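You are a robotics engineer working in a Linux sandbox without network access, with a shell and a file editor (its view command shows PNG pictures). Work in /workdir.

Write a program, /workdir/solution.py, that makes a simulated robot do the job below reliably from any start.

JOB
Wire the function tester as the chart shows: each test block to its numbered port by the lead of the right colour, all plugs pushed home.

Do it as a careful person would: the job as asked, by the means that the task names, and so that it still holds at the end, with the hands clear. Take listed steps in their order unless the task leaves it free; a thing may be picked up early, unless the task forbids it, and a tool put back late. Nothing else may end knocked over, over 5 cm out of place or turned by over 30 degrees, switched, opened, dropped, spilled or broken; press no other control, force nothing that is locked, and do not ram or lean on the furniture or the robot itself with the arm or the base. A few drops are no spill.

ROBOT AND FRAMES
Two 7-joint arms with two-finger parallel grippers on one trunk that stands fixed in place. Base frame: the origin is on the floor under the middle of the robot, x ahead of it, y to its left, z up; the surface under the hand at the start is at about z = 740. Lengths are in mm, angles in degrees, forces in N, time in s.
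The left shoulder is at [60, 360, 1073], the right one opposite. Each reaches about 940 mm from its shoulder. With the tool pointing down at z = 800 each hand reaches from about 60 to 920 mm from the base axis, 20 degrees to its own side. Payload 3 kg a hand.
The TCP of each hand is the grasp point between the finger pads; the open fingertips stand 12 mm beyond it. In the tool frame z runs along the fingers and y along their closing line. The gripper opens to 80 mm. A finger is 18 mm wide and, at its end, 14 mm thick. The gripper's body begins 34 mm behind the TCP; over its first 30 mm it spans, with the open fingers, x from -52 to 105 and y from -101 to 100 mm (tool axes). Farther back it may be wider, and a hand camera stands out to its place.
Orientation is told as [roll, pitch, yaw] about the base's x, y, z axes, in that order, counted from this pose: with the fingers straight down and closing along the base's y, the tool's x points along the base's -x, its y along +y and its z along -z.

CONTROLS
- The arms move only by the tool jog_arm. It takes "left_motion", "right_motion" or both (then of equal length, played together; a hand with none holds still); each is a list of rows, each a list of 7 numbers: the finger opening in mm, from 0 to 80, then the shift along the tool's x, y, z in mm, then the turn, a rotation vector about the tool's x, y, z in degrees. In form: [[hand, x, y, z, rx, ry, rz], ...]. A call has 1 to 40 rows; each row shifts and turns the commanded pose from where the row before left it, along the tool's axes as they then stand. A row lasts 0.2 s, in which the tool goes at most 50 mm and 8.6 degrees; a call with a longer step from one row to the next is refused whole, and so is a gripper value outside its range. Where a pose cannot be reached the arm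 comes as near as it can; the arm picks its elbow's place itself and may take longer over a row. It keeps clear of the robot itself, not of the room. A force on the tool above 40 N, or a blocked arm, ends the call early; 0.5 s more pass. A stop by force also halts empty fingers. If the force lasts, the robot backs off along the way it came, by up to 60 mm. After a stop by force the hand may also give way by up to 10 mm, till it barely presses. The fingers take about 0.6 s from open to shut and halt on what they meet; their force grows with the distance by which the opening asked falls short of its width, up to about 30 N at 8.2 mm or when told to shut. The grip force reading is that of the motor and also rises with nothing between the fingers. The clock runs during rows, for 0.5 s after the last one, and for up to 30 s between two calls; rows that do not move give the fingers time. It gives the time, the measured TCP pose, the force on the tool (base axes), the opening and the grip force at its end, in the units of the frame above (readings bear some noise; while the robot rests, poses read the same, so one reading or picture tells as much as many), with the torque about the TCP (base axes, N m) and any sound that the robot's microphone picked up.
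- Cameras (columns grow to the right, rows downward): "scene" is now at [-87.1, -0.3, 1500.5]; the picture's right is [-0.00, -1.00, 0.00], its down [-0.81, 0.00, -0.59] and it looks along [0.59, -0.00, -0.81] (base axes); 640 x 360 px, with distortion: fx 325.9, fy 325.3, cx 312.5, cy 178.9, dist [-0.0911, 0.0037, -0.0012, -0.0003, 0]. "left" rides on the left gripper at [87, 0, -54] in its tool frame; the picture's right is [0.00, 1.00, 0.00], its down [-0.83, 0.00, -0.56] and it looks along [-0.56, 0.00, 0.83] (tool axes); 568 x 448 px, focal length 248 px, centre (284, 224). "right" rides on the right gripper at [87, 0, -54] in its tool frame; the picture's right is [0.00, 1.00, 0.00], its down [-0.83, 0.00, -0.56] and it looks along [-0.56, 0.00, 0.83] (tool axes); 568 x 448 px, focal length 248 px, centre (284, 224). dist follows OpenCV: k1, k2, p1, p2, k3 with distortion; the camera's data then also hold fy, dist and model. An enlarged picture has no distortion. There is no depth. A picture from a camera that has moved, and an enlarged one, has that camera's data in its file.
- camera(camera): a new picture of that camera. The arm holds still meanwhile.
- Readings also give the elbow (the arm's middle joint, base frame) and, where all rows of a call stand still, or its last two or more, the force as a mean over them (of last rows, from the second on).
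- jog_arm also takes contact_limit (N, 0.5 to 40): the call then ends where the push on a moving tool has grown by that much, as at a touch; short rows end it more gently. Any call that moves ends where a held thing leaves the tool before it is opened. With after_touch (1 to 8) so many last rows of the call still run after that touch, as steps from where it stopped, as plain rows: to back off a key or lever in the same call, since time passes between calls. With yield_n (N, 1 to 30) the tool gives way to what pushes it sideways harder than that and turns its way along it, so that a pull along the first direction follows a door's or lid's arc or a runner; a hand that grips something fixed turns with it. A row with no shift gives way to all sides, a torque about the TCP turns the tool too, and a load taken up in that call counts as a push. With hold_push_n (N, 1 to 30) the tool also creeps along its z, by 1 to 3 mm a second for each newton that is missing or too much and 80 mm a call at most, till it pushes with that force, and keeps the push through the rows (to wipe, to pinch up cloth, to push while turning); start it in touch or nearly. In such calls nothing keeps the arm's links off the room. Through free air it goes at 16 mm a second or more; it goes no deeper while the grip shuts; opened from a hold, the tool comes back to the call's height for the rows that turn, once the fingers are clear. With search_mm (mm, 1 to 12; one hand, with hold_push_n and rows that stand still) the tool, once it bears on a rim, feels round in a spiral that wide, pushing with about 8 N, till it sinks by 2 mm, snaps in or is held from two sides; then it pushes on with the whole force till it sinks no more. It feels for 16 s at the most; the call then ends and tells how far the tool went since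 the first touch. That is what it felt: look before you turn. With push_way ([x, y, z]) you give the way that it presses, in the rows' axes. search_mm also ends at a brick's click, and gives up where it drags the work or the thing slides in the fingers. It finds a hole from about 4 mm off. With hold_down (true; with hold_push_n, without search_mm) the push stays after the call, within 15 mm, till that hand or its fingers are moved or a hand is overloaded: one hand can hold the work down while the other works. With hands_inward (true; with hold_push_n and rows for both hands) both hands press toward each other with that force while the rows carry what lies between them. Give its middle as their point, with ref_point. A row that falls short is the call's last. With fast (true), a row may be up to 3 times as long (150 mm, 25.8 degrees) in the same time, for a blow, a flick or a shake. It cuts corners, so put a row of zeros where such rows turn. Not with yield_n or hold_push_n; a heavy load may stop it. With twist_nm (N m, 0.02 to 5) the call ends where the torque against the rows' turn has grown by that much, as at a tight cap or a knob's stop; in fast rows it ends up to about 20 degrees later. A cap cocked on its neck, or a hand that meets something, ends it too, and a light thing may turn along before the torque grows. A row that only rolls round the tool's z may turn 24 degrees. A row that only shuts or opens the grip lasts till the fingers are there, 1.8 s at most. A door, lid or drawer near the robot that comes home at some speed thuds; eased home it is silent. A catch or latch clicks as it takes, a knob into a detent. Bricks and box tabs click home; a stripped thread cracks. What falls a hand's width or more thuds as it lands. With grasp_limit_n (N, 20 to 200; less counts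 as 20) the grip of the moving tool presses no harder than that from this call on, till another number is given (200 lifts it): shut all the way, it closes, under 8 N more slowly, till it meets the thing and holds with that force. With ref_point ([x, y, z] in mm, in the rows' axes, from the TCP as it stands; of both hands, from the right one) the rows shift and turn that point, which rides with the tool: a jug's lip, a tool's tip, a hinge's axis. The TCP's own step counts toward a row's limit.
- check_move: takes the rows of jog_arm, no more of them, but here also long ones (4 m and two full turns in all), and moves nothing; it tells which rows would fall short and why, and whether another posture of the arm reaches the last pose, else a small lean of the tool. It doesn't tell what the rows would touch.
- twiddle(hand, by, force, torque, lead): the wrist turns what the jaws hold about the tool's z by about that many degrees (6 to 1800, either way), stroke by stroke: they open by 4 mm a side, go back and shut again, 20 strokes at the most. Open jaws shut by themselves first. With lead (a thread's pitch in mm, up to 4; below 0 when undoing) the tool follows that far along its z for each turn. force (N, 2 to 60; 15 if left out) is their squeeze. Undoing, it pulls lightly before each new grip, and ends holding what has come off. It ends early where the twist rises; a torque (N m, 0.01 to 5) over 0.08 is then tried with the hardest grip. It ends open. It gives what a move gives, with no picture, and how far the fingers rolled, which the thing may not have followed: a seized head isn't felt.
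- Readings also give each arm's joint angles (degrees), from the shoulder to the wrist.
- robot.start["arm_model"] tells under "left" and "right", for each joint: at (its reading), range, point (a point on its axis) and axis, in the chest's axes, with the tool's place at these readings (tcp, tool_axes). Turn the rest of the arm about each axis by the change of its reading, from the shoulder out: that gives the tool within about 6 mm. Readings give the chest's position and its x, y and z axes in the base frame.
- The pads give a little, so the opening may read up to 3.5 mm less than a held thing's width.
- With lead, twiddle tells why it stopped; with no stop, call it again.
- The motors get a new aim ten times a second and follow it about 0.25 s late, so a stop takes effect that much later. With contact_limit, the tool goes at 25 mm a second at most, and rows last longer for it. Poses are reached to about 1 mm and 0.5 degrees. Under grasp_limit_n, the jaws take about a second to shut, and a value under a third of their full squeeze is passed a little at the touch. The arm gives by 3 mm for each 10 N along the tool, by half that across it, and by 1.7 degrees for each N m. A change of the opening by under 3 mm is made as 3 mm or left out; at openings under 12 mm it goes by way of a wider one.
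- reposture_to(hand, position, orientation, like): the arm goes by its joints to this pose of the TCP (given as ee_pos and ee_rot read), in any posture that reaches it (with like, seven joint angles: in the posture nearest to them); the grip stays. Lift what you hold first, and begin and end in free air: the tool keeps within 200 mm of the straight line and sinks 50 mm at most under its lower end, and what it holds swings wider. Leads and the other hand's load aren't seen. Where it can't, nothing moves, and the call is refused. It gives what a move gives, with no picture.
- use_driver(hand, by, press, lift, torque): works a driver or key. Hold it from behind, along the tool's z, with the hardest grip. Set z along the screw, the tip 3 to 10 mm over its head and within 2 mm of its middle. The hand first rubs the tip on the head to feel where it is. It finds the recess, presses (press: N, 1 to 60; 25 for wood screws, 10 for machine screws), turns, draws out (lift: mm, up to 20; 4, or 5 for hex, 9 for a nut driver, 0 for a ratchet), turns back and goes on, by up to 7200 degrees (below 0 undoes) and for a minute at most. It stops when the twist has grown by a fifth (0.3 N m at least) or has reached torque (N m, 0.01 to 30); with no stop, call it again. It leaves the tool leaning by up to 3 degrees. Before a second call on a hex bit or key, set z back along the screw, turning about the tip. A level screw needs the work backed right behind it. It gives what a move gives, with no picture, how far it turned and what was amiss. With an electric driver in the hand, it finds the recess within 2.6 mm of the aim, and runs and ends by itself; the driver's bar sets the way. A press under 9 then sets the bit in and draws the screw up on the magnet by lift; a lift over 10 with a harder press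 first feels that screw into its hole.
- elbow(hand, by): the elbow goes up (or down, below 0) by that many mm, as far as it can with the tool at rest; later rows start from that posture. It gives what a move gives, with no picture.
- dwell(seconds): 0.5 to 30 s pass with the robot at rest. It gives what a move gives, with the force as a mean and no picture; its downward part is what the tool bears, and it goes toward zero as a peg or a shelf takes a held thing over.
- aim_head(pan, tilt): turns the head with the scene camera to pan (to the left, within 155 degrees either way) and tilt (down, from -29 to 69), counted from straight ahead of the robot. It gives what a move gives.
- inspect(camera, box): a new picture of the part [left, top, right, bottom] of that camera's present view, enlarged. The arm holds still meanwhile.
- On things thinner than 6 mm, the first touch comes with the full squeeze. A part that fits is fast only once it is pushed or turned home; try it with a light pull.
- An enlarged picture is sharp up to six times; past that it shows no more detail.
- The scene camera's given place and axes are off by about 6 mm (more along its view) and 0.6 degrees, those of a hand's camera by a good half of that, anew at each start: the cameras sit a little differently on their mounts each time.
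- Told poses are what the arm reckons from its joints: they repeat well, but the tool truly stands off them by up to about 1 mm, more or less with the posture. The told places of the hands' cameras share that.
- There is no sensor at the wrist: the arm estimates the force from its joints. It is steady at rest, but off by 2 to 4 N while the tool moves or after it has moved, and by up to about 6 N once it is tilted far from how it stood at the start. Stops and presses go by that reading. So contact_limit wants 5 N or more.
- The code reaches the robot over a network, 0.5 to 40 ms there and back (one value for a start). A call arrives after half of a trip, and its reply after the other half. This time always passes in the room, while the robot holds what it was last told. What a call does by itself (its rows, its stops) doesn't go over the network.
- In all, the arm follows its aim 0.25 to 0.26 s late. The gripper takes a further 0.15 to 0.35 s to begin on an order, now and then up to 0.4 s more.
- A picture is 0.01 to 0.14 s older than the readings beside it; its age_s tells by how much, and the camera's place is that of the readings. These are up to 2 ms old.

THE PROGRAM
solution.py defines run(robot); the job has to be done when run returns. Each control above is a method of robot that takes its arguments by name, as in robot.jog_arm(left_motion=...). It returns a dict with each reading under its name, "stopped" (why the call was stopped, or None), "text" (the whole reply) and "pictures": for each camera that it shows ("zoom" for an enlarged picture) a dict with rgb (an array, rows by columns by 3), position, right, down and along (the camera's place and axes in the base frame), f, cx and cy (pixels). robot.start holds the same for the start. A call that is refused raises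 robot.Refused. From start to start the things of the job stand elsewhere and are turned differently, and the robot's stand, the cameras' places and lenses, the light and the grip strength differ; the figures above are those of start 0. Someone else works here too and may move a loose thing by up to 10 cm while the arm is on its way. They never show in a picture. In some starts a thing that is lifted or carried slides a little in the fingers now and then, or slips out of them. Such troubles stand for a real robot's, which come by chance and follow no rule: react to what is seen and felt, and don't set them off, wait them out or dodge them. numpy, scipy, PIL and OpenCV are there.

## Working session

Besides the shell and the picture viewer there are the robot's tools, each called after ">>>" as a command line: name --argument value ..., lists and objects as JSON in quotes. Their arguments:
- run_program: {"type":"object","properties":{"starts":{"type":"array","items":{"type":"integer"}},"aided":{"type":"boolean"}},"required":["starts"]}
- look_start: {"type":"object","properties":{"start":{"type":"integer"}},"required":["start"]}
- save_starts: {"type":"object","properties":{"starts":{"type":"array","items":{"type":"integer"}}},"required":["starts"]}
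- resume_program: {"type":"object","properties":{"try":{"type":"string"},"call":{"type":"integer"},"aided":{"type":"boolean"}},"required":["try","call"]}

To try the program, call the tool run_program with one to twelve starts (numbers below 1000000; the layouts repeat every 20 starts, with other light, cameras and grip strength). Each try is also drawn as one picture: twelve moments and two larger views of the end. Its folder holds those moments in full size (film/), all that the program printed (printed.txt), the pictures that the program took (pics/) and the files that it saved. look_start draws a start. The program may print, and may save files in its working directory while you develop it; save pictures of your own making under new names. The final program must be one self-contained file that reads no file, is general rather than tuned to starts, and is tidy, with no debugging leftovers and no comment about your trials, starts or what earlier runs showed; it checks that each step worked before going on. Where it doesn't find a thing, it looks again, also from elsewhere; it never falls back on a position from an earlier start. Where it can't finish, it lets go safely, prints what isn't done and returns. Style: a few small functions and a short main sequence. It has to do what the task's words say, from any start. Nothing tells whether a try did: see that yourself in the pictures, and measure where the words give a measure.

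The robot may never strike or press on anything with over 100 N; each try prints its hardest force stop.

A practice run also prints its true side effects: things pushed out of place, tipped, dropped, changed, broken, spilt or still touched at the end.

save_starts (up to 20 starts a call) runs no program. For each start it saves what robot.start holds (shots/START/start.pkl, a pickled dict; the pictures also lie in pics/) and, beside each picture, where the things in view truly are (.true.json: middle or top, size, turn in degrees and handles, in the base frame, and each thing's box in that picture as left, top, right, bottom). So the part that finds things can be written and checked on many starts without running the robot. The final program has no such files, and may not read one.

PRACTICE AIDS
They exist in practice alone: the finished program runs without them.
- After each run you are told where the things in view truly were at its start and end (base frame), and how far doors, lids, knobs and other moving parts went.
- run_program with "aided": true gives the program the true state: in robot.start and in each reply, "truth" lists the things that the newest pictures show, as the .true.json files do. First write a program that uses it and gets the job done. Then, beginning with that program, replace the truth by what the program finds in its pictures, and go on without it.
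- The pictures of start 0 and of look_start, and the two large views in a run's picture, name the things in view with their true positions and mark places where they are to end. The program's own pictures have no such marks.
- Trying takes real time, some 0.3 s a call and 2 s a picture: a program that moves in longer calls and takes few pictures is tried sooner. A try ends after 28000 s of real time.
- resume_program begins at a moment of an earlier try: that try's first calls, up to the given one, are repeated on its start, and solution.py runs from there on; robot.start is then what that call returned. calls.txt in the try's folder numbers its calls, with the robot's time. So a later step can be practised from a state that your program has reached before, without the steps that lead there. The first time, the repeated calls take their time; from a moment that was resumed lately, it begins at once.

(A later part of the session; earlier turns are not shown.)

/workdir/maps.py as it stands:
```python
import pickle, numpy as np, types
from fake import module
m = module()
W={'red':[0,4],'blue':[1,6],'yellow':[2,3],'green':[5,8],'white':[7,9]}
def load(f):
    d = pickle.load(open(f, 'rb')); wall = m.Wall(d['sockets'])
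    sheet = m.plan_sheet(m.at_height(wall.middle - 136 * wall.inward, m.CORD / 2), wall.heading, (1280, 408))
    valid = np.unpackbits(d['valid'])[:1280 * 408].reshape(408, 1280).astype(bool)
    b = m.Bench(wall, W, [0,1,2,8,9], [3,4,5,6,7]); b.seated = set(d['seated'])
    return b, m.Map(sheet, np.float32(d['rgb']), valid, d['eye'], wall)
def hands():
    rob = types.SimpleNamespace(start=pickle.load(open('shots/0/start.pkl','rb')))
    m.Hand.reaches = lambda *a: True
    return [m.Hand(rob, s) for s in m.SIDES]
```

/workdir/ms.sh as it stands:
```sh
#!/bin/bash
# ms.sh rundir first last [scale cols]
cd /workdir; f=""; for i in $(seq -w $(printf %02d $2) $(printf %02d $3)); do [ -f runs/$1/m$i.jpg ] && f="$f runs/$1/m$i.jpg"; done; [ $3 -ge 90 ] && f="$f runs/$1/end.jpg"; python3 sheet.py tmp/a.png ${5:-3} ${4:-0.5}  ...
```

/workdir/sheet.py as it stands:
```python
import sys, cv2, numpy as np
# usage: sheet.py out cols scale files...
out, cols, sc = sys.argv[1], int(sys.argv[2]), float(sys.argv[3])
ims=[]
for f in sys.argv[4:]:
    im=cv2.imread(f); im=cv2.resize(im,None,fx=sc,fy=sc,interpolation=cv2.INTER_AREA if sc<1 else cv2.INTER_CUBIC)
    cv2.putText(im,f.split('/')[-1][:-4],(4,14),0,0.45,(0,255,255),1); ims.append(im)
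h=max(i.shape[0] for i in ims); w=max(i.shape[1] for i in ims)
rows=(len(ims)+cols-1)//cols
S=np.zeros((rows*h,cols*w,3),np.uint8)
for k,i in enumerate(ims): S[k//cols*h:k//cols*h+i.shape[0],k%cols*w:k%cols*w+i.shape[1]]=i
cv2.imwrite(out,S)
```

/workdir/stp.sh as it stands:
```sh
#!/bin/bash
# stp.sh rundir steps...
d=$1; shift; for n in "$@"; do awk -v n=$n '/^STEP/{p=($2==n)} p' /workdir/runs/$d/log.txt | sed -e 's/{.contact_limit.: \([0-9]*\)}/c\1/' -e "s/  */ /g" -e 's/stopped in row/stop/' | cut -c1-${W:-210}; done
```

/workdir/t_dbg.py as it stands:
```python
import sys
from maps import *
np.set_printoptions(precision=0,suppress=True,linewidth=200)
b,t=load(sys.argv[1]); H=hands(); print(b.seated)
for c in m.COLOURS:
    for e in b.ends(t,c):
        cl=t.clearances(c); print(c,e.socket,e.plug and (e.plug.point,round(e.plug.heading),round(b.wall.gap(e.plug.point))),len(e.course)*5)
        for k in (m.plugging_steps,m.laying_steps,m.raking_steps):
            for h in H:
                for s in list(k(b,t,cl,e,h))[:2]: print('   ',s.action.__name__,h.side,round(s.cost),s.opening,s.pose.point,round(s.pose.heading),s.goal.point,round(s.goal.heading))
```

View /workdir/tmp/a.png

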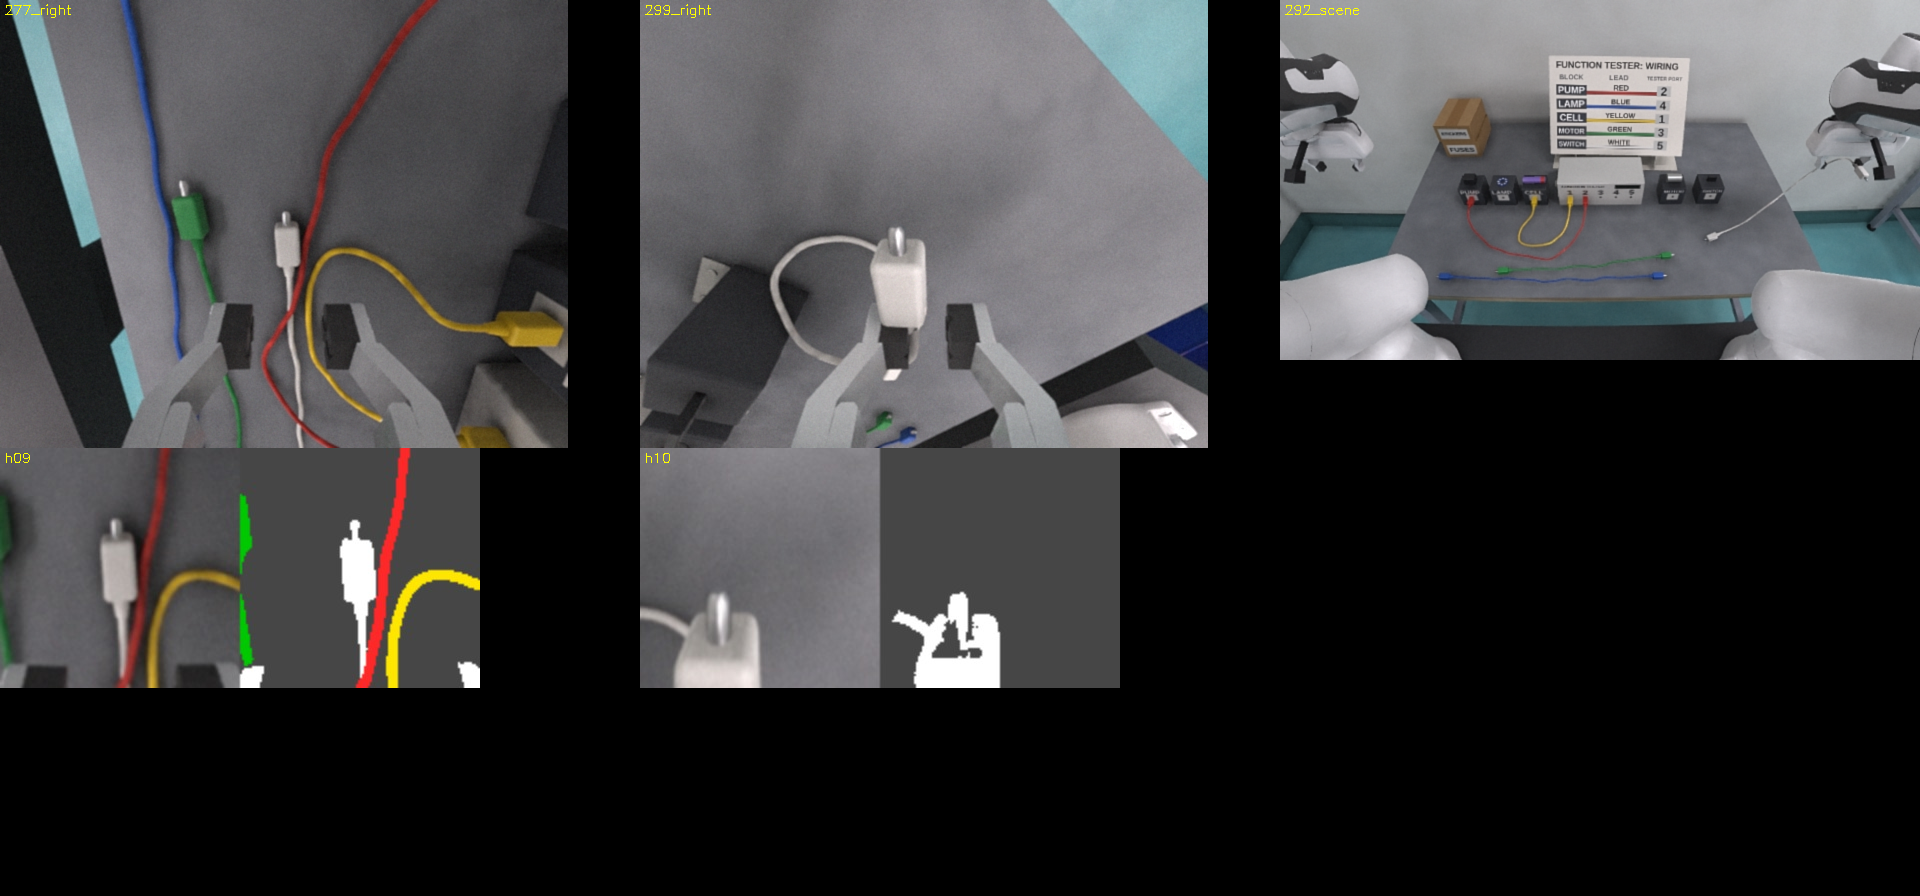

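```bash
cd /workdir; cat runs/018_start202/pics/277_right.json | head -c 1500; echo; ls runs/018_start202/pics | grep true | head -3; for x in "211 7" "215 15" "216 20" "202 57" "211 22" "215 5"; do set -- $x; ./stp.sh 018_start$1 $2 | head -9; echo; done
```

```text
{"position": [364.3, 276.3, 904.5], "right": [0.9999, -0.0107, -0.0015], "down": [-0.0096, -0.9447, 0.3276], "along": [-0.0049, -0.3276, -0.9448], "f": 248.1, "cx": 284.0, "cy": 224.0, "age_s": 0.03}
STEP 7 plug_in white 7 left cost 275 open 28 [374.8 213.5 19.9] 96 15.0 -> [504.5 31.3 48. ] 0 gap 146 0.6s
 275s l 13 [375.5 213.8 88. ] 96 15 w 28.0 F [ 0.3 -0.9 -0.8] [ 3 2 22 158 -28 29 -31] 
 276s l 1 c7 [375.9 210.6 66.1] 92 15 w 28.0 F [-1.3 -0.6 -0.9] [ 4 8 20 157 -37 27 -27] 
 278s l 2 c7 [374.8 210. 23.1] 92 15 w 28.0 F [-2.6 -0.4 -0.8] [ 4 17 17 153 -51 24 -15] 
 279s l 3 c7 [375.9 209.7 19.9] 92 15 w 28.0 F [-1.7 -0.1 0.1] [ 5 18 16 153 -53 23 -14] 
 280s l 3 [376.3 209.4 20.9] 92 15 w 16.9 F [0.1 1.1 1.5] [ 5 18 16 153 -53 23 -14] stop 1 (left hand): passed its limit at 40 N (the HELD w 11.6 -0.1 -13.9 t90
 282s l 2 c7 [376.5 209.3 28.4] 92 15 w 0.0 F [1.1 0.5 0. ] [ 4 16 17 154 -51 24 -16] stop 1 (left hand): changed by as much as was aske HELD w 11.7 1.0 -21.4 t90
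 285s l 2 c7 [375.1 210.2 89.2] 93 15 w 0.0 F [-0.7 -1.3 -1.2] [ 1 2 25 158 -29 29 -33] 
 293s l 12 c7 [431.1 30.8 89.8] 0 15 w 0.0 F [-1.3 -1. -0.1] [ 6 20 31 139 -61 21 -87] 

STEP 15 plug_in white 7 right cost 250 open 28 [368.8 332. 19.9] 72 15.0 -> [505.2 -19.5 48. ] 0 gap 154 0.4s
 657s r 18 [371.5 -49.1 222.8] -38 9 w 28.4 F [ 1. 0.2 -1.3] [ 35 -9 12 146 -10 42 -87] 
 660s r 16 [365.7 331.7 85.5] 72 14 w 28.4 F [ 0.8 0.2 -0.1] [ 43 53 28 85 -34 34 -167] 
 661s r 1 [368.4 331.9 90.3] 72 15 w 28.4 F [ 0.5 0.5 -0.4] [ 42 53 28 85 -34 34 -167] 
 663s r 1 c7 [368.6 331. 64.5] 71 15 w 28.4 F [1.3 0. 0.7] [ 43 55 26 84 -35 32 -165] 
 665s r 2 c7 [367.2 330.7 25. ] 70 15 w 28.4 F [ 0.6 0.1 -1. ] [ 46 59 23 82 -35 29 -165] 
 666s r 4 c7 [368. 331.6 19.7] 70 15 w 28.4 F [ 0.9 -0.8 -0.9] [ 46 60 23 81 -35 29 -165] 
 668s r 3 [367.2 331.9 27.6] 71 15 w 10.5 F [1.2 1.7 2.7] [ 46 59 23 82 -35 30 -165] stop 1 (right hand): passed its limit at 103 N (th heard: thud HELD w 13.7 -2.4 -20.6 t90
 668s r 1 c7 [367.2 331. 27.1] 71 15 w 3.2 F [1.6 0.7 3.2] [ 46 59 23 82 -35 29 -165] stop 1 (right hand): changed by as much as was ask HELD w 14.5 -2.1 -19.1 t90

STEP 20 plug_in white 7 left cost 248 open 28 [413.5 84.3 19.9] 114 15.0 -> [ 554.8 -120.4 48. ] 0 gap 158 0.3s
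 764s l 15 [414.7 84.8 89.2] 114 15 w 28.2 F [0.3 0.2 1.3] [ 11 17 26 136 -22 43 -9] 
 765s l 1 c7 [413.9 85.6 64.6] 113 15 w 28.2 F [-1.5 0.1 1.8] [ 10 21 26 136 -27 41 -7] 
 767s l 2 c7 [413.4 85.6 23.7] 112 15 w 28.2 F [-0.7 1.5 -0.2] [ 13 28 23 134 -32 36 -4] 
 768s l 3 c7 [415.1 85.9 19.9] 112 15 w 28.2 F [-0.3 0.5 1. ] [ 13 28 22 134 -32 36 -3] 
 770s l 3 [415. 86. 20.] 112 15 w 15.0 F [-0.3 1.8 0. ] [ 13 28 22 134 -32 36 -3] HELD w 5.0 -0.9 -10.0 t84
 773s l 2 c7 [414.3 86.2 82.7] 112 15 w 0.0 F [-0.2 0. -1.8] [ 10 18 28 136 -24 42 -9] stop 2 (left hand): the held thing left the tool; heard: thud 
 774s l 1 c7 [414.4 85.8 90.1] 112 15 w 0.0 F [-0.9 -1.4 -2.5] [ 9 17 28 137 -23 43 -10] 
 783s l 15 c7 [ 481.2 -121.1 89.5] 0 15 w 0.0 F [-0.6 1.3 0.2] [ 16 39 35 109 -57 39 -90] 

STEP 57 plug_in green 5 right cost 227 open 28 [ 354.2 -108.5 15.4] -2 15.0 -> [505.8 -28.8 48. ] 0 gap 169 0.4s
 1309s r 18 [ 358.6 -201.8 186.5] -40 12 w 27.9 F [0. 0.3 1.2] [ 34 -23 -5 167 -24 33 -89] 
 1311s r 7 [ 353.3 -108.3 89.7] -2 15 w 27.9 F [-1.9 -1.4 0.5] [ 35 5 -2 157 -66 9 -79] 
 1313s r 1 c7 [ 351.7 -108.8 64.5] 0 15 w 27.9 F [-0.4 0.2 0.1] [ 36 11 -4 154 -79 6 -69] 
 1315s r 2 c7 [ 352.1 -109.3 24.6] 0 15 w 27.9 F [ 0.4 -0.4 1.9] [ 37 20 -5 147 -99 6 -49] 
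 1316s r 4 c7 [ 351.7 -108.5 20. ] 1 15 w 27.9 F [ 0.8 -0.5 2.3] [ 37 22 -4 146 -100 6 -47] 
 1317s r 3 [ 350.7 -106.6 21.2] 1 15 w 16.6 F [-1.2 -0.9 6.3] [ 37 21 -4 146 -101 6 -46] stop 1 (right hand): passed its limit at 40 N (the HELD g 21.3 -3.6 -14.2 t90
 1320s r 2 c7 [ 352.9 -108.7 88.5] 1 15 w 14.3 F [-0.4 -0.3 -0.2] [ 34 6 -1 157 -67 8 -81] HELD g 23.1 -3.5 -14.5 t90
 1326s r 3 c7 [432.8 -28.2 89.4] 0 15 w 14.3 F [-0.8 0.9 -0.7] [ 32 17 6 140 -46 15 -97] HELD g 22.2 -2.7 -14.4 t90

STEP 22 lay_out white 7 left cost 59 open 33 [382.1 137.6 13. ] 124 0 -> [293.4 48.1 16. ] 90 gap 139 0.5s
 822s l 13 [379.9 137.5 89.3] 124 0 w 33.3 F [-2. -0.5 0.7] [ 25 5 9 157 -2 17 -18] 
 823s l 1 c7 [381.5 137.2 65.2] 124 0 w 33.3 F [-2.4 -1.4 -0.1] [ 26 10 6 156 -7 12 -15] 
 826s l 2 c7 [382.9 137.1 17.8] 124 0 w 33.7 F [1.6 0.8 3.2] [ 29 20 2 154 -11 5 -12] 
 827s l 4 c7 [382.9 137. 15.5] 124 0 w 34.2 F [4.1 2.7 7.1] [ 29 21 2 154 -11 4 -12] 
 828s l 3 [380.4 136.9 12.5] 124 0 w 2.7 F [-1.5 -1.6 1.2] [ 29 21 2 154 -11 4 -12] stop 2 (left hand): passed its limit at 40 N (the 
 832s l 2 c7 [380.8 137.3 90.2] 124 0 w 2.7 F [-2.6 -1.4 -0.2] [ 23 5 10 157 -3 17 -18] 
 837s l 5 c7 [293.8 48.1 89.7] 90 0 w 2.7 F [-0.9 -0.6 0.2] [ 31 5 20 157 -7 16 -31] 
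 841s l 2 c7 [293.5 47.8 16.2] 90 0 w 2.7 F [-1.9 1.4 0.7] [ 41 21 6 153 -23 5 -19] 

STEP 5 lay_out red 0 left cost 103 open 59 [448.6 203.9 14.3] 145 -9 -> [382.7 299.6 16. ] 90 gap 74 1.1s
 187s l 12 [449.3 204.9 89.7] 146 -9 w 59.4 F [ 1.2 -1.1 0.1] [ -2 9 20 157 -10 5 -6] heard: thud 
 189s l 1 c7 [449.1 203.9 65. ] 145 -9 w 59.4 F [ 0.9 -0.3 0.6] [ 3 14 13 156 -14 1 -3] 
 191s l 2 c7 [448. 203.5 18.1] 145 -9 w 59.4 F [0.5 0.2 0.6] [ 14 23 2 153 -16 -6 -1] 
 192s l 3 c7 [448.9 203.7 13.8] 145 -9 w 59.4 F [0.3 0.2 0.5] [ 15 24 1 153 -16 -7 -1] 
 194s l 3 [449.1 204. 13.9] 145 -9 w 3.2 F [ 1.1 -0.7 -0.1] [ 16 24 0 153 -16 -7 -1] 
 197s l 2 c7 [448.6 203.6 90.3] 145 -9 w 3.2 F [2.5 0.5 0.9] [ -6 9 24 157 -11 5 -5] 
 204s l 8 c7 [382.9 339.4 109.6] 90 0 w 3.2 F [ 1.7 -1. -0.4] [-31 -9 40 169 18 18 -99] 
 208s l 3 c7 [382.3 299.5 16. ] 90 0 w 3.2 F [2.3 1.2 1.8] [ -7 18 5 160 -55 2 -37] 
```

```bash
cd /workdir/runs; python3 ../sheet.py ../tmp/a.png 4 1.0 018_start211/h07.jpg 018_start215/h15.jpg 018_start216/h20.jpg 018_start202/h57.jpg 018_start202/h09.jpg 018_start211/h22.jpg 018_start200/h12.jpg 018_start200/h13.jpg 018_start200/h15.jpg 018_start207/h05.jpg 018_start207/h11.jpg 018_start207/h13.jpg 018_start207/h15.jpg 018_start209/h06.jpg 018_start209/h11.jpg 018_start209/h12.jpg 018_start209/h14.jpg 018_start211/h13.jpg 018_start211/h14.jpg 018_start211/h21.jpg
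```

```text
(no output)
```

View /workdir/tmp/a.png

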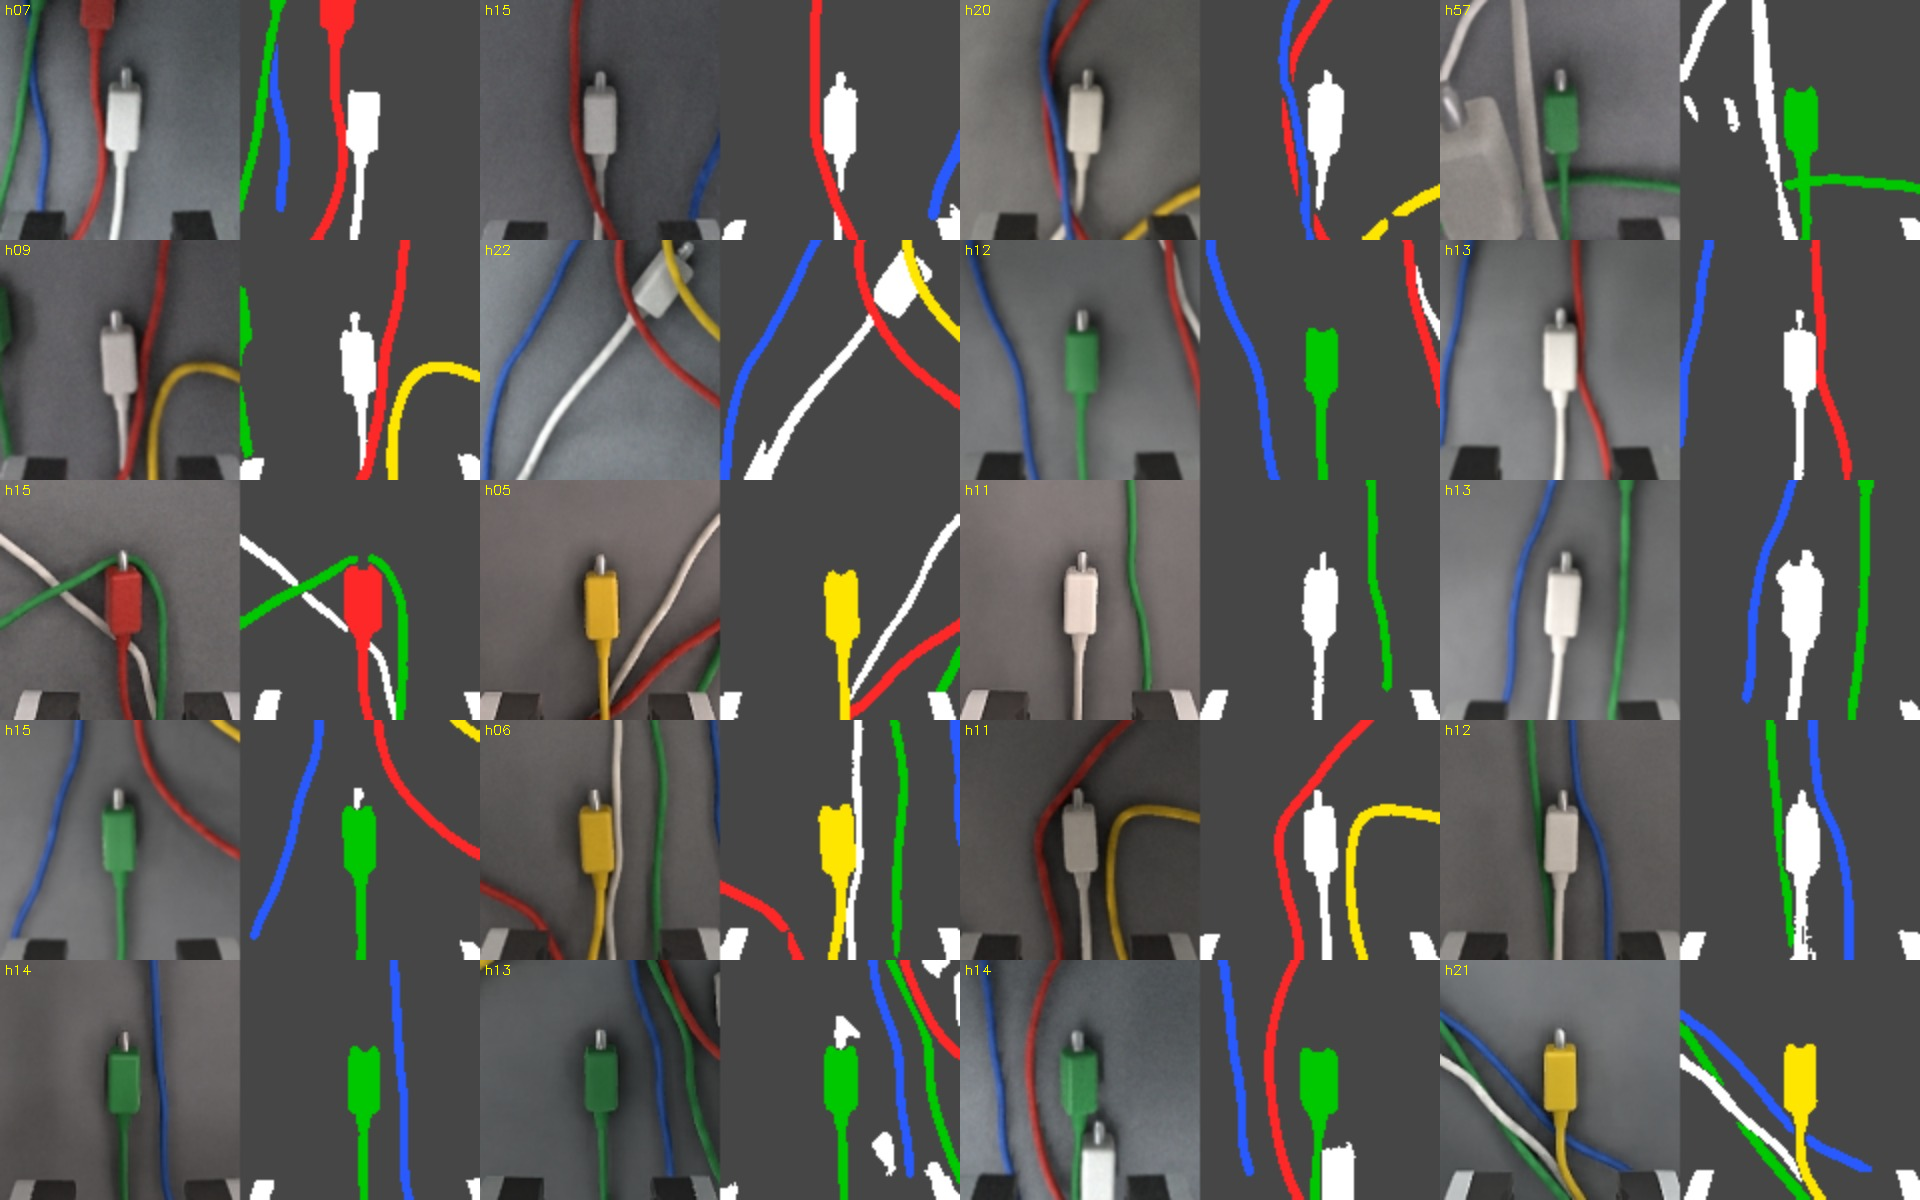

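```bash
cd /workdir && ./ms.sh 018_start219 9 20 0.5 3 && W=170 ./stp.sh 018_start219 11 15 16
```

```text
STEP 11 lay_out green 5 right cost 259 open 14 [411.8 -86. 13. ] -90 0 -> [ 407.7 -303.9 16. ] -90 gap 160 0.8s
 445s r 15 [411.4 -84.9 92.4] -90 0 w 14.0 F [-1.4 -1.3 1.2] [ 39 11 0 147 1 21 -52] 
 447s r 1 c7 [408.2 -86.4 63.6] -90 0 w 14.0 F [-0.1 -1.2 3.3] [ 38 15 0 147 1 16 -52] 
 449s r 2 c7 [407.5 -86.7 17.1] -90 0 w 14.0 F [-0.9 -0.3 2.1] [ 40 24 -1 145 2 10 -53] 
 450s r 3 c7 [408.4 -85.4 13.4] -90 0 w 14.0 F [-0.3 -0.6 1.5] [ 39 25 0 145 2 9 -54] 
 451s r 3 [408.5 -85.4 13.4] -90 0 w 3.1 F [-0.7 -0.8 1.7] [ 39 25 0 145 3 9 -53] 
 455s r 2 c7 [407.3 -85.9 89.7] -90 0 w 3.1 F [-1.3 -1.8 1.1] [ 40 11 -1 148 0 20 -52] 
 460s r 4 c7 [ 408.6 -129.4 173.7] -90 0 w 3.1 F [ 1.9 -0.6 -1. ] [ 36 -5 -3 152 -1 33 -55] stop 4 (right hand): changed by as much as was ask 
 461s r 1 c7 [ 409.2 -134.4 182.6] -90 0 w 3.1 F [ 4.1 -3.3 -3.5] [ 36 -7 -3 152 0 34 -56] stop 1 (right hand): changed by as much as was ask 
 462s r 1 c7 [ 409.1 -138.4 188.7] -90 0 w 3.1 F [ 5.4 -3.3 -6. ] [ 36 -8 -4 152 0 36 -57] stop 1 (right hand): changed by as much as was ask 
 469s r 5 c7 [405.7 -84.5 92.7] -90 0 w 3.1 F [-1.1 -1.4 1.6] [ 39 10 0 148 0 21 -51] 
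 473s r 2 c7 [406. -83.9 14.6] -90 0 w 3.1 F [-0.7 0.2 2.7] [ 38 24 0 145 0 10 -50] 
 474s r 3 [406. -83.9 14.7] -90 0 w 14.0 F [ 0.1 -0.4 2.2] [ 38 24 0 145 0 10 -50] 
 475s r 2 [405.9 -83.9 39.1] -90 0 w 14.0 F [-1.3 -1. 1.1] [ 38 20 0 146 0 13 -50] 
 477s r 3 [405.9 -83.8 39.1] -90 0 w 80.0 F [-1.4 -1. 1.3] [ 38 20 0 146 0 13 -50] 
 479s r 6 [406.4 -84.6 149.6] -90 0 w 80.0 F [-1.3 0.4 1.7] [ 37 1 1 148 0 30 -51] heard: pop 
>>> Trying otherwise: the right hand is held back.
 482s r 13 [ 380.6 -540. 319.3] -180 0 w 80.0 F [-0.9 0.5 1.5] [ -6 -33 -21 150 -12 61 -18] 
 empty [0, 1, 4, 5, 6, 7, 8, 9] GAPS {2: 13.8, 3: 13.8}
 unreach left [ 494.1 -525. 755.4] 138 15.0 [ 554.7 -310.6 788. ] 0 left hand would fall short: row 7, 8, 9, 10, 11, 12, 13, 14, 15 (row 7: the arm is stretched; short by
STEP 15 lay_out green 5 right cost 334 open 43 [ 484.3 -117.9 13. ] -190 0 -> [ 406.1 -441.9 16. ] -90 gap 87 2.1s
 580s r 14 [ 485.3 -118.1 89.9] -191 0 w 42.9 F [-0.3 -2.1 2.1] [ 9 17 18 139 -12 25 49] 
 581s r 1 c7 [ 485.2 -113.7 65.1] -190 0 w 42.9 F [-1.6 -0.7 1.3] [ 11 21 16 137 -15 22 51] 
 584s r 2 c7 [ 485. -114.7 17.2] -190 0 w 42.9 F [-0.6 -0.9 0.6] [ 16 28 10 135 -20 16 55] 
 585s r 3 c7 [ 485.6 -114.1 12.6] -190 0 w 42.9 F [-1.8 -1.9 1.6] [ 15 29 11 135 -20 16 55] 
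 586s r 3 [ 485.3 -113.8 12.6] -190 0 w 2.3 F [-1.6 0. 1.5] [ 15 29 11 135 -20 16 54] 
 590s r 2 c7 [ 484.7 -114.4 90.1] -191 0 w 2.3 F [-0.1 -1.2 2.9] [ 10 17 18 139 -12 24 49] 
 599s r 13 c7 [ 406.4 -271.9 212.9] -90 0 w 2.0 F [-2.6 -1.6 0.6] [ 1 -23 14 161 8 41 -81] 
 610s r 7 c7 [ 406.7 -426.3 35. ] -90 0 w 2.0 F [-0.3 -0.8 2.7] [-12 14 1 162 -3 3 -98] stop 7 (right hand): changed by as much as was ask HELD g -13.3 6.2 -21.0 t109
 611s r 3 [ 406.3 -426.3 34.3] -90 0 w 24.2 F [ 0.1 -0.8 1. ] [-12 14 0 161 -3 4 -97] 
 612s r 2 [ 406.5 -426.3 58.9] -90 0 w 24.2 F [-0.8 -0.1 2.3] [-14 8 2 163 -2 8 -98] 
 614s r 3 [ 406.3 -426.2 58.8] -90 0 w 79.6 F [-1.3 -0.2 2.3] [-14 8 2 163 -2 8 -98] 
 616s r 5 [ 406.3 -426.7 150.3] -90 0 w 79.6 F [ 0.6 -1.3 -0.4] [ -14 -12 3 164 1 27 -101] 
 618s r 12 [ 380.6 -540.6 319.1] -180 0 w 79.6 F [-0.4 -0.3 0.7] [-37 -31 7 151 4 60 -33] 
 empty [0, 1, 4, 5, 6, 8, 9] GAPS {2: 13.8, 3: 13.8, 7: 13.8}
STEP 16 plug_in white 9 right cost 213 open 28 [ 429.3 -132.4 15.4] -108 15.0 -> [ 554.7 -310.6 48. ] 0 gap 142 0.5s
 625s r 14 [ 427.8 -132. 88.9] -108 15 w 27.7 F [-0.1 -1.2 3.1] [ 28 13 4 141 -16 38 -23] 
 627s r 1 c7 [ 429.9 -129.4 65.1] -114 15 w 27.7 F [-0.8 -0.8 1.2] [ 28 17 4 139 -15 36 -19] 
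 629s r 2 c7 [ 430.1 -128.1 19.7] -114 15 w 27.7 F [-0.1 -0.5 2.4] [ 32 25 1 138 -17 30 -17] 
 630s r 3 c7 [ 429.1 -128.4 15.6] -114 15 w 27.7 F [ 0.6 -1.2 2.2] [ 32 25 0 138 -17 30 -17] 
 632s r 3 [ 429.1 -128.4 15.6] -114 15 w 14.4 F [ 0.6 -0.7 2.3] [ 32 25 0 138 -17 30 -17] HELD w 5.1 -0.1 -7.6 t90
 635s r 2 c7 [ 429.2 -128.9 89.2] -114 15 w 14.4 F [-0.9 -0.9 1.9] [ 30 13 3 140 -14 39 -20] HELD w 5.6 0.1 -8.2 t90
 640s r 15 c7 [ 457.6 -219.4 89.5] -56 15 w 14.4 F [0.4 2. 1. ] [ 21 9 -2 151 -42 21 -64] stop 9 (right hand): changed by as much as was ask HELD w 5.2 -0.6 -7.5 t90
 643s r 8 c7 [ 471.9 -266. 90.2] -26 15 w 14.4 F [-0.3 1.5 -1.2] [ 13 9 -6 153 -56 8 -91] stop 5 (right hand): changed by as much as was ask HELD w 4.6 -0.0 -8.2 t90
 644s r 4 c7 [ 473. -273.7 90.1] -20 15 w 14.4 F [0.8 5.2 0.1] [ 11 9 -7 153 -59 5 -95] stop 2 (right hand): changed by as much as was ask HELD w 5.5 -0.4 -8.1 t91
 646s r 3 c7 [ 480.5 -312.3 89.7] 0 15 w 14.4 F [-2.4 -1. 1.3] [ -3 10 0 155 -53 -1 -130] heard: pop HELD w 5.5 0.3 -8.7 t91
 FIT w 5.7 -7.4 t90.8 roll 0
 650s r 2 c7 [ 530.5 -311. 47.9] 0 14 w 14.4 F [ 0. -1.4 1.8] [ -2 23 0 143 -53 -1 -129] HELD w 5.5 -0.0 -8.9 t90
 654s r 20 c23 [ 553.7 -309.9 48.6] 1 14 w 14.4 F [-6.1 -0.5 4.9] [ -7 25 5 140 -50 2 -133] stop 16 (right hand): changed by as much as was as heard: snap HELD w 4.3 -0.1
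 655s r 3 [ 553.6 -309.9 48.7] 1 14 w 28.5 F [-1.8 -1. 1. ] [ -8 24 5 140 -50 2 -133] 
 656s r 2 [ 553.6 -310.8 72.4] 1 14 w 28.5 F [-1.5 -0.1 2.5] [ -12 20 11 142 -46 4 -137] 
 658s r 3 [ 553.6 -310.8 72.4] 1 14 w 80.0 F [-1.3 -0.2 2.9] [ -12 21 11 142 -46 4 -137] 
 660s r 4 [ 554. -310.9 149.9] 1 14 w 80.0 F [-2.4 -1. 0.1] [ -30 8 33 146 -21 13 -158] 
 664s r 18 [ 417.8 -489.9 282.4] -141 3 w 80.0 F [-0.9 -0.5 2.1] [-46 -27 26 151 12 56 -68] 
 665s r 5 [ 379.6 -540. 319.3] -180 0 w 80.0 F [-1.3 0.4 2. ] [-55 -34 24 150 15 62 -42] 
 empty [0, 1, 4, 5, 6, 7, 8] GAPS {2: 13.8, 3: 13.8, 9: 13.7}
```

View /workdir/tmp/a.png

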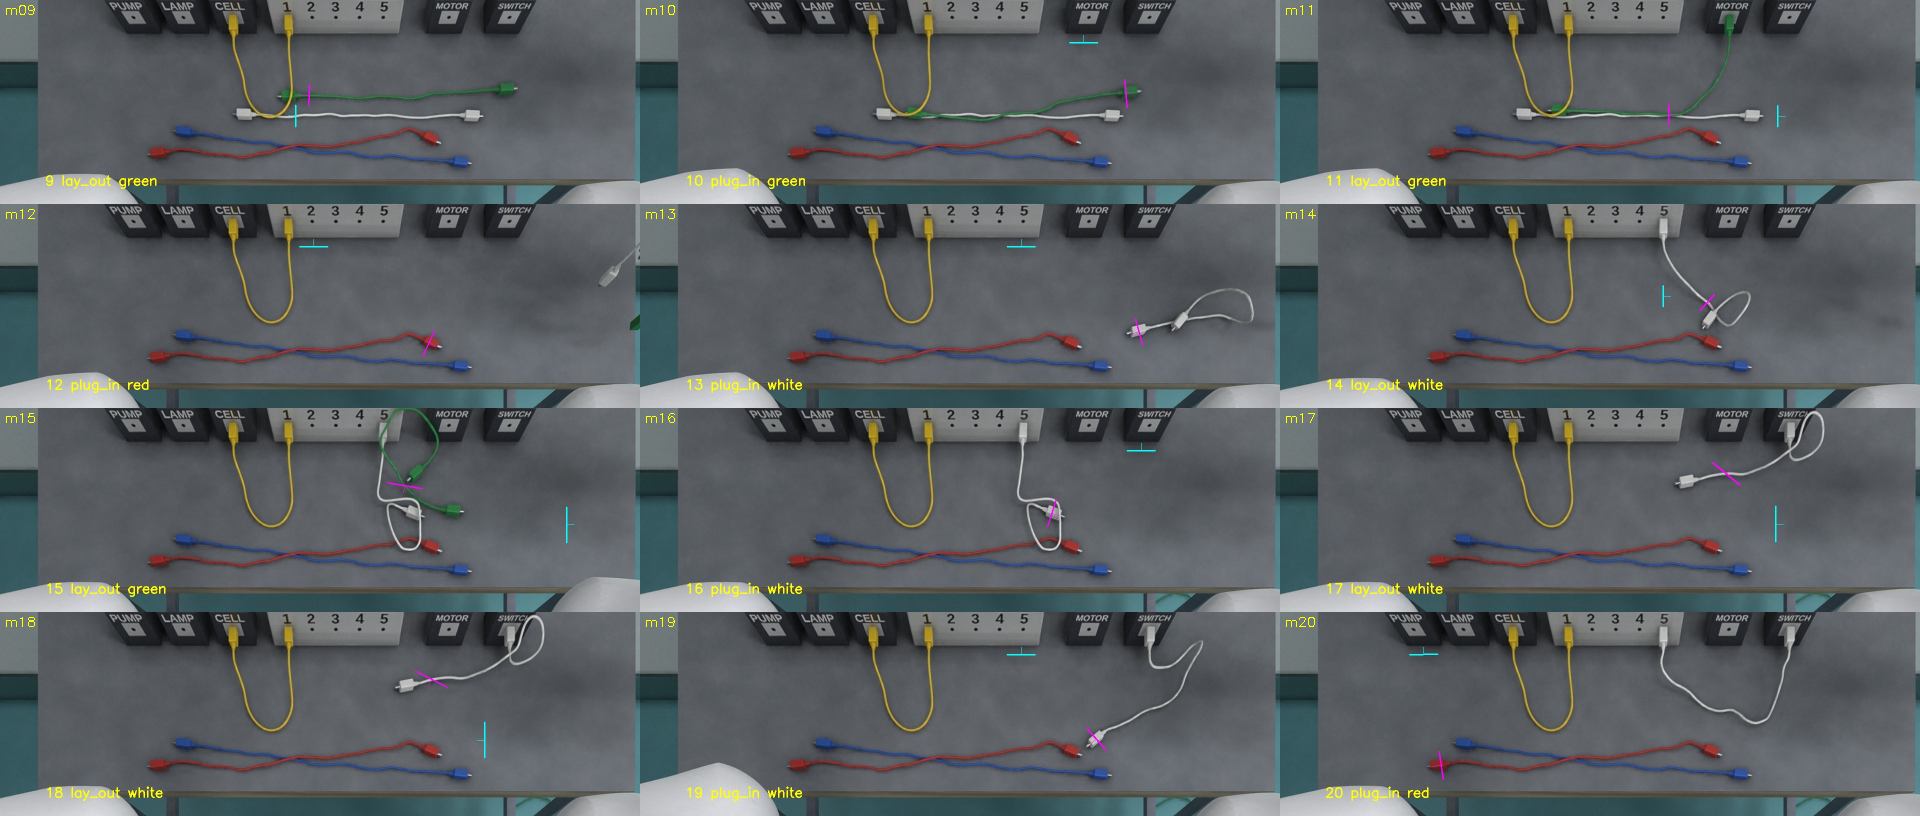

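```bash
cd /workdir/runs/018_start219; ls pics | grep -E '_(right|scene).png' | awk -F_ '$1>300 && $1<470' | sort -n | tr '\n' ' '
```

```text
312_scene.png 316_scene.png 319_right.png 337_scene.png 341_scene.png 346_right.png 350_scene.png 354_scene.png 382_scene.png 386_scene.png 391_right.png 406_scene.png 410_scene.png 415_right.png 431_scene.png 435_scene.png 438_right.png 448_right.png 462_scene.png 466_scene.png 
```

```bash
cd /workdir/runs/018_start219; python3 ../../sheet.py ../../tmp/a.png 3 1.0 pics/319_right.png pics/337_scene.png pics/346_right.png pics/350_scene.png pics/391_right.png pics/415_right.png
```

```text
(no output)
```

View /workdir/tmp/a.png

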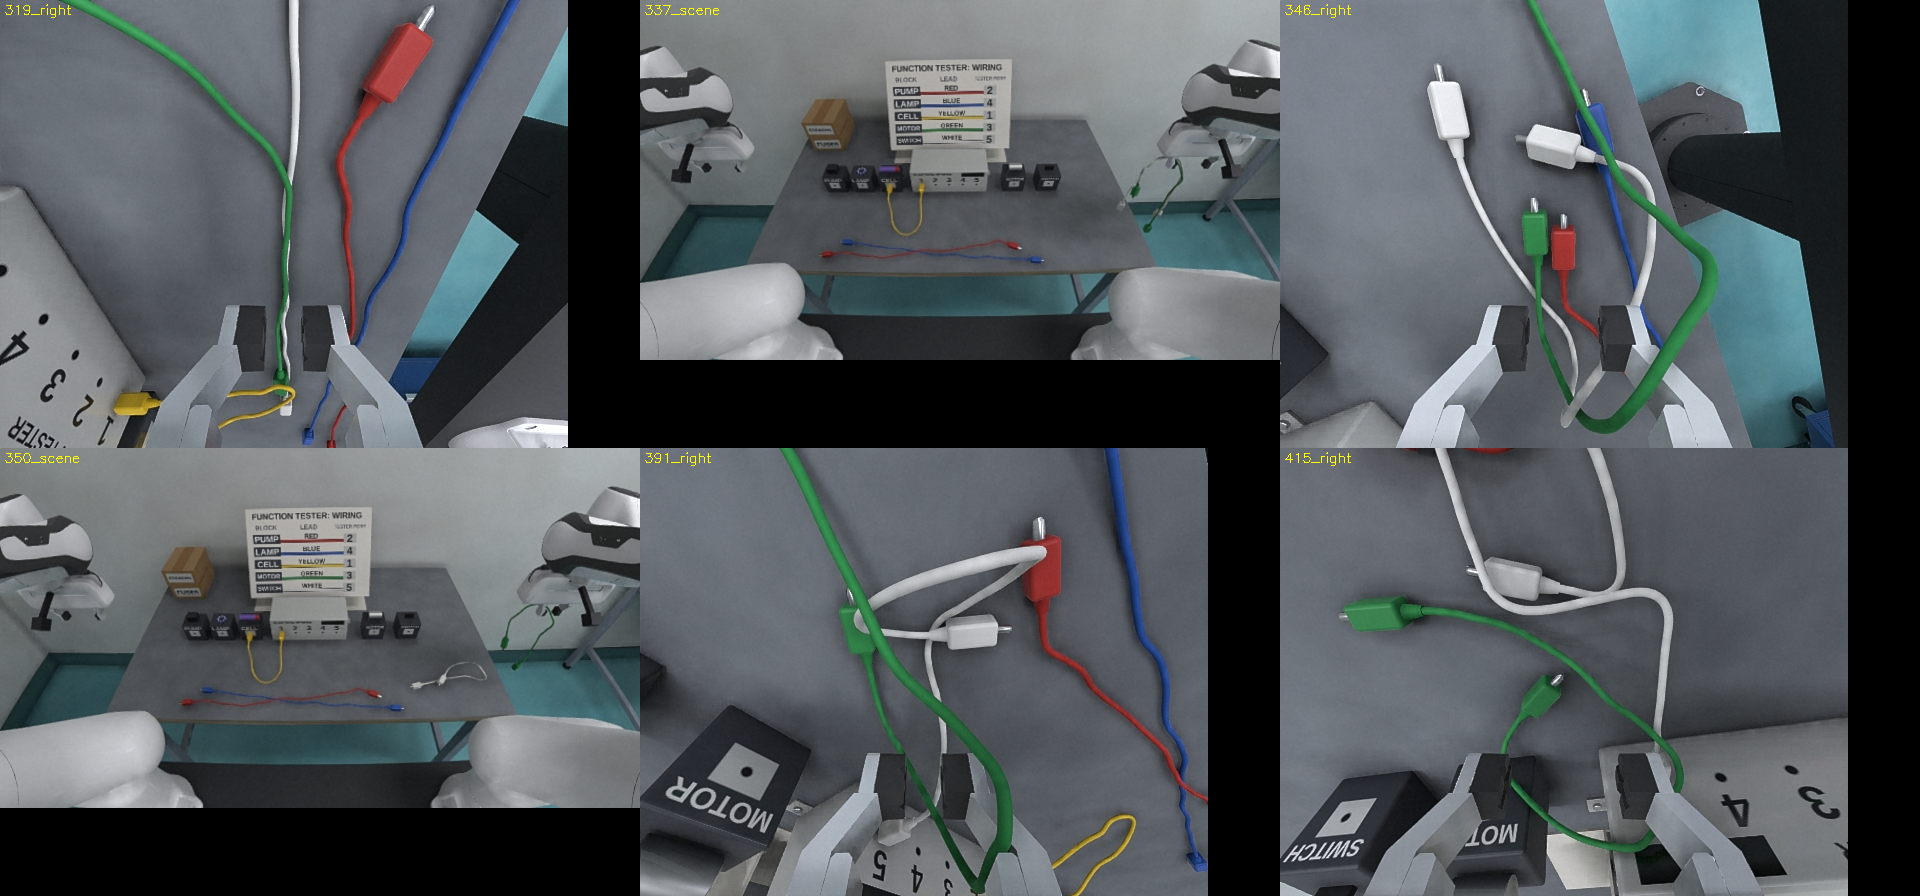

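```bash
cd /workdir && python3 sheet.py tmp/a.png 3 0.5 runs/018_start216/m{01,02,03,04,05,06,19,20,21,22}.jpg runs/018_start211/m{15,16,17,19,20,21,22,24}.jpg; tail -12 runs/018_start216/log.txt | cut -c1-200; python3 t_dbg.py runs/018_start216/m22.pkl | cut -c1-200 | head -30
```

```text
   827s r 4  [ 554.4 -360.4  150.1] 0 15 w 79.7 F [-2.5  0.1 -4.6] [ -52   10   48  147  -28   12 -159]  
   831s r 18  [ 417.8 -501.2  282.4] -141 3 w 79.7 F [-1.   2.3 -4.4] [-64 -32  42 150  22  58 -78]  
   833s r 5  [ 379.3 -540.6  320. ] -180 0 w 79.7 F [-1.5  3.  -2.9] [-73 -41  39 149  27  66 -52]  
  empty [7] GAPS {0: 13.2, 1: 13.4, 2: 13.5, 3: 13.6, 4: 13.7, 5: 13.7, 6: 13.8, 8: 14.0, 9: 14.2}
NOSTEP 22
  empty [7] GAPS {0: 13.2, 1: 13.4, 2: 13.5, 3: 13.6, 4: 13.7, 5: 13.7, 6: 13.8, 8: 14.0, 9: 14.2}
NOSTEP 23
  empty [7] GAPS {0: 13.2, 1: 13.4, 2: 13.5, 3: 13.6, 4: 13.7, 5: 13.7, 6: 13.8, 8: 14.0, 9: 14.2}
NOSTEP 24
  empty [7] GAPS {0: 13.2, 1: 13.4, 2: 13.5, 3: 13.6, 4: 13.7, 5: 13.7, 6: 13.8, 8: 14.0, 9: 14.2}
NOSTEP 25
>>> Not done: no hand can get at what is still loose (white).
{0, 1, 2, 3, 4, 5, 6, 8, 9}
white 7 (array([437.,  41., 748.]), 101, 135) 430
```

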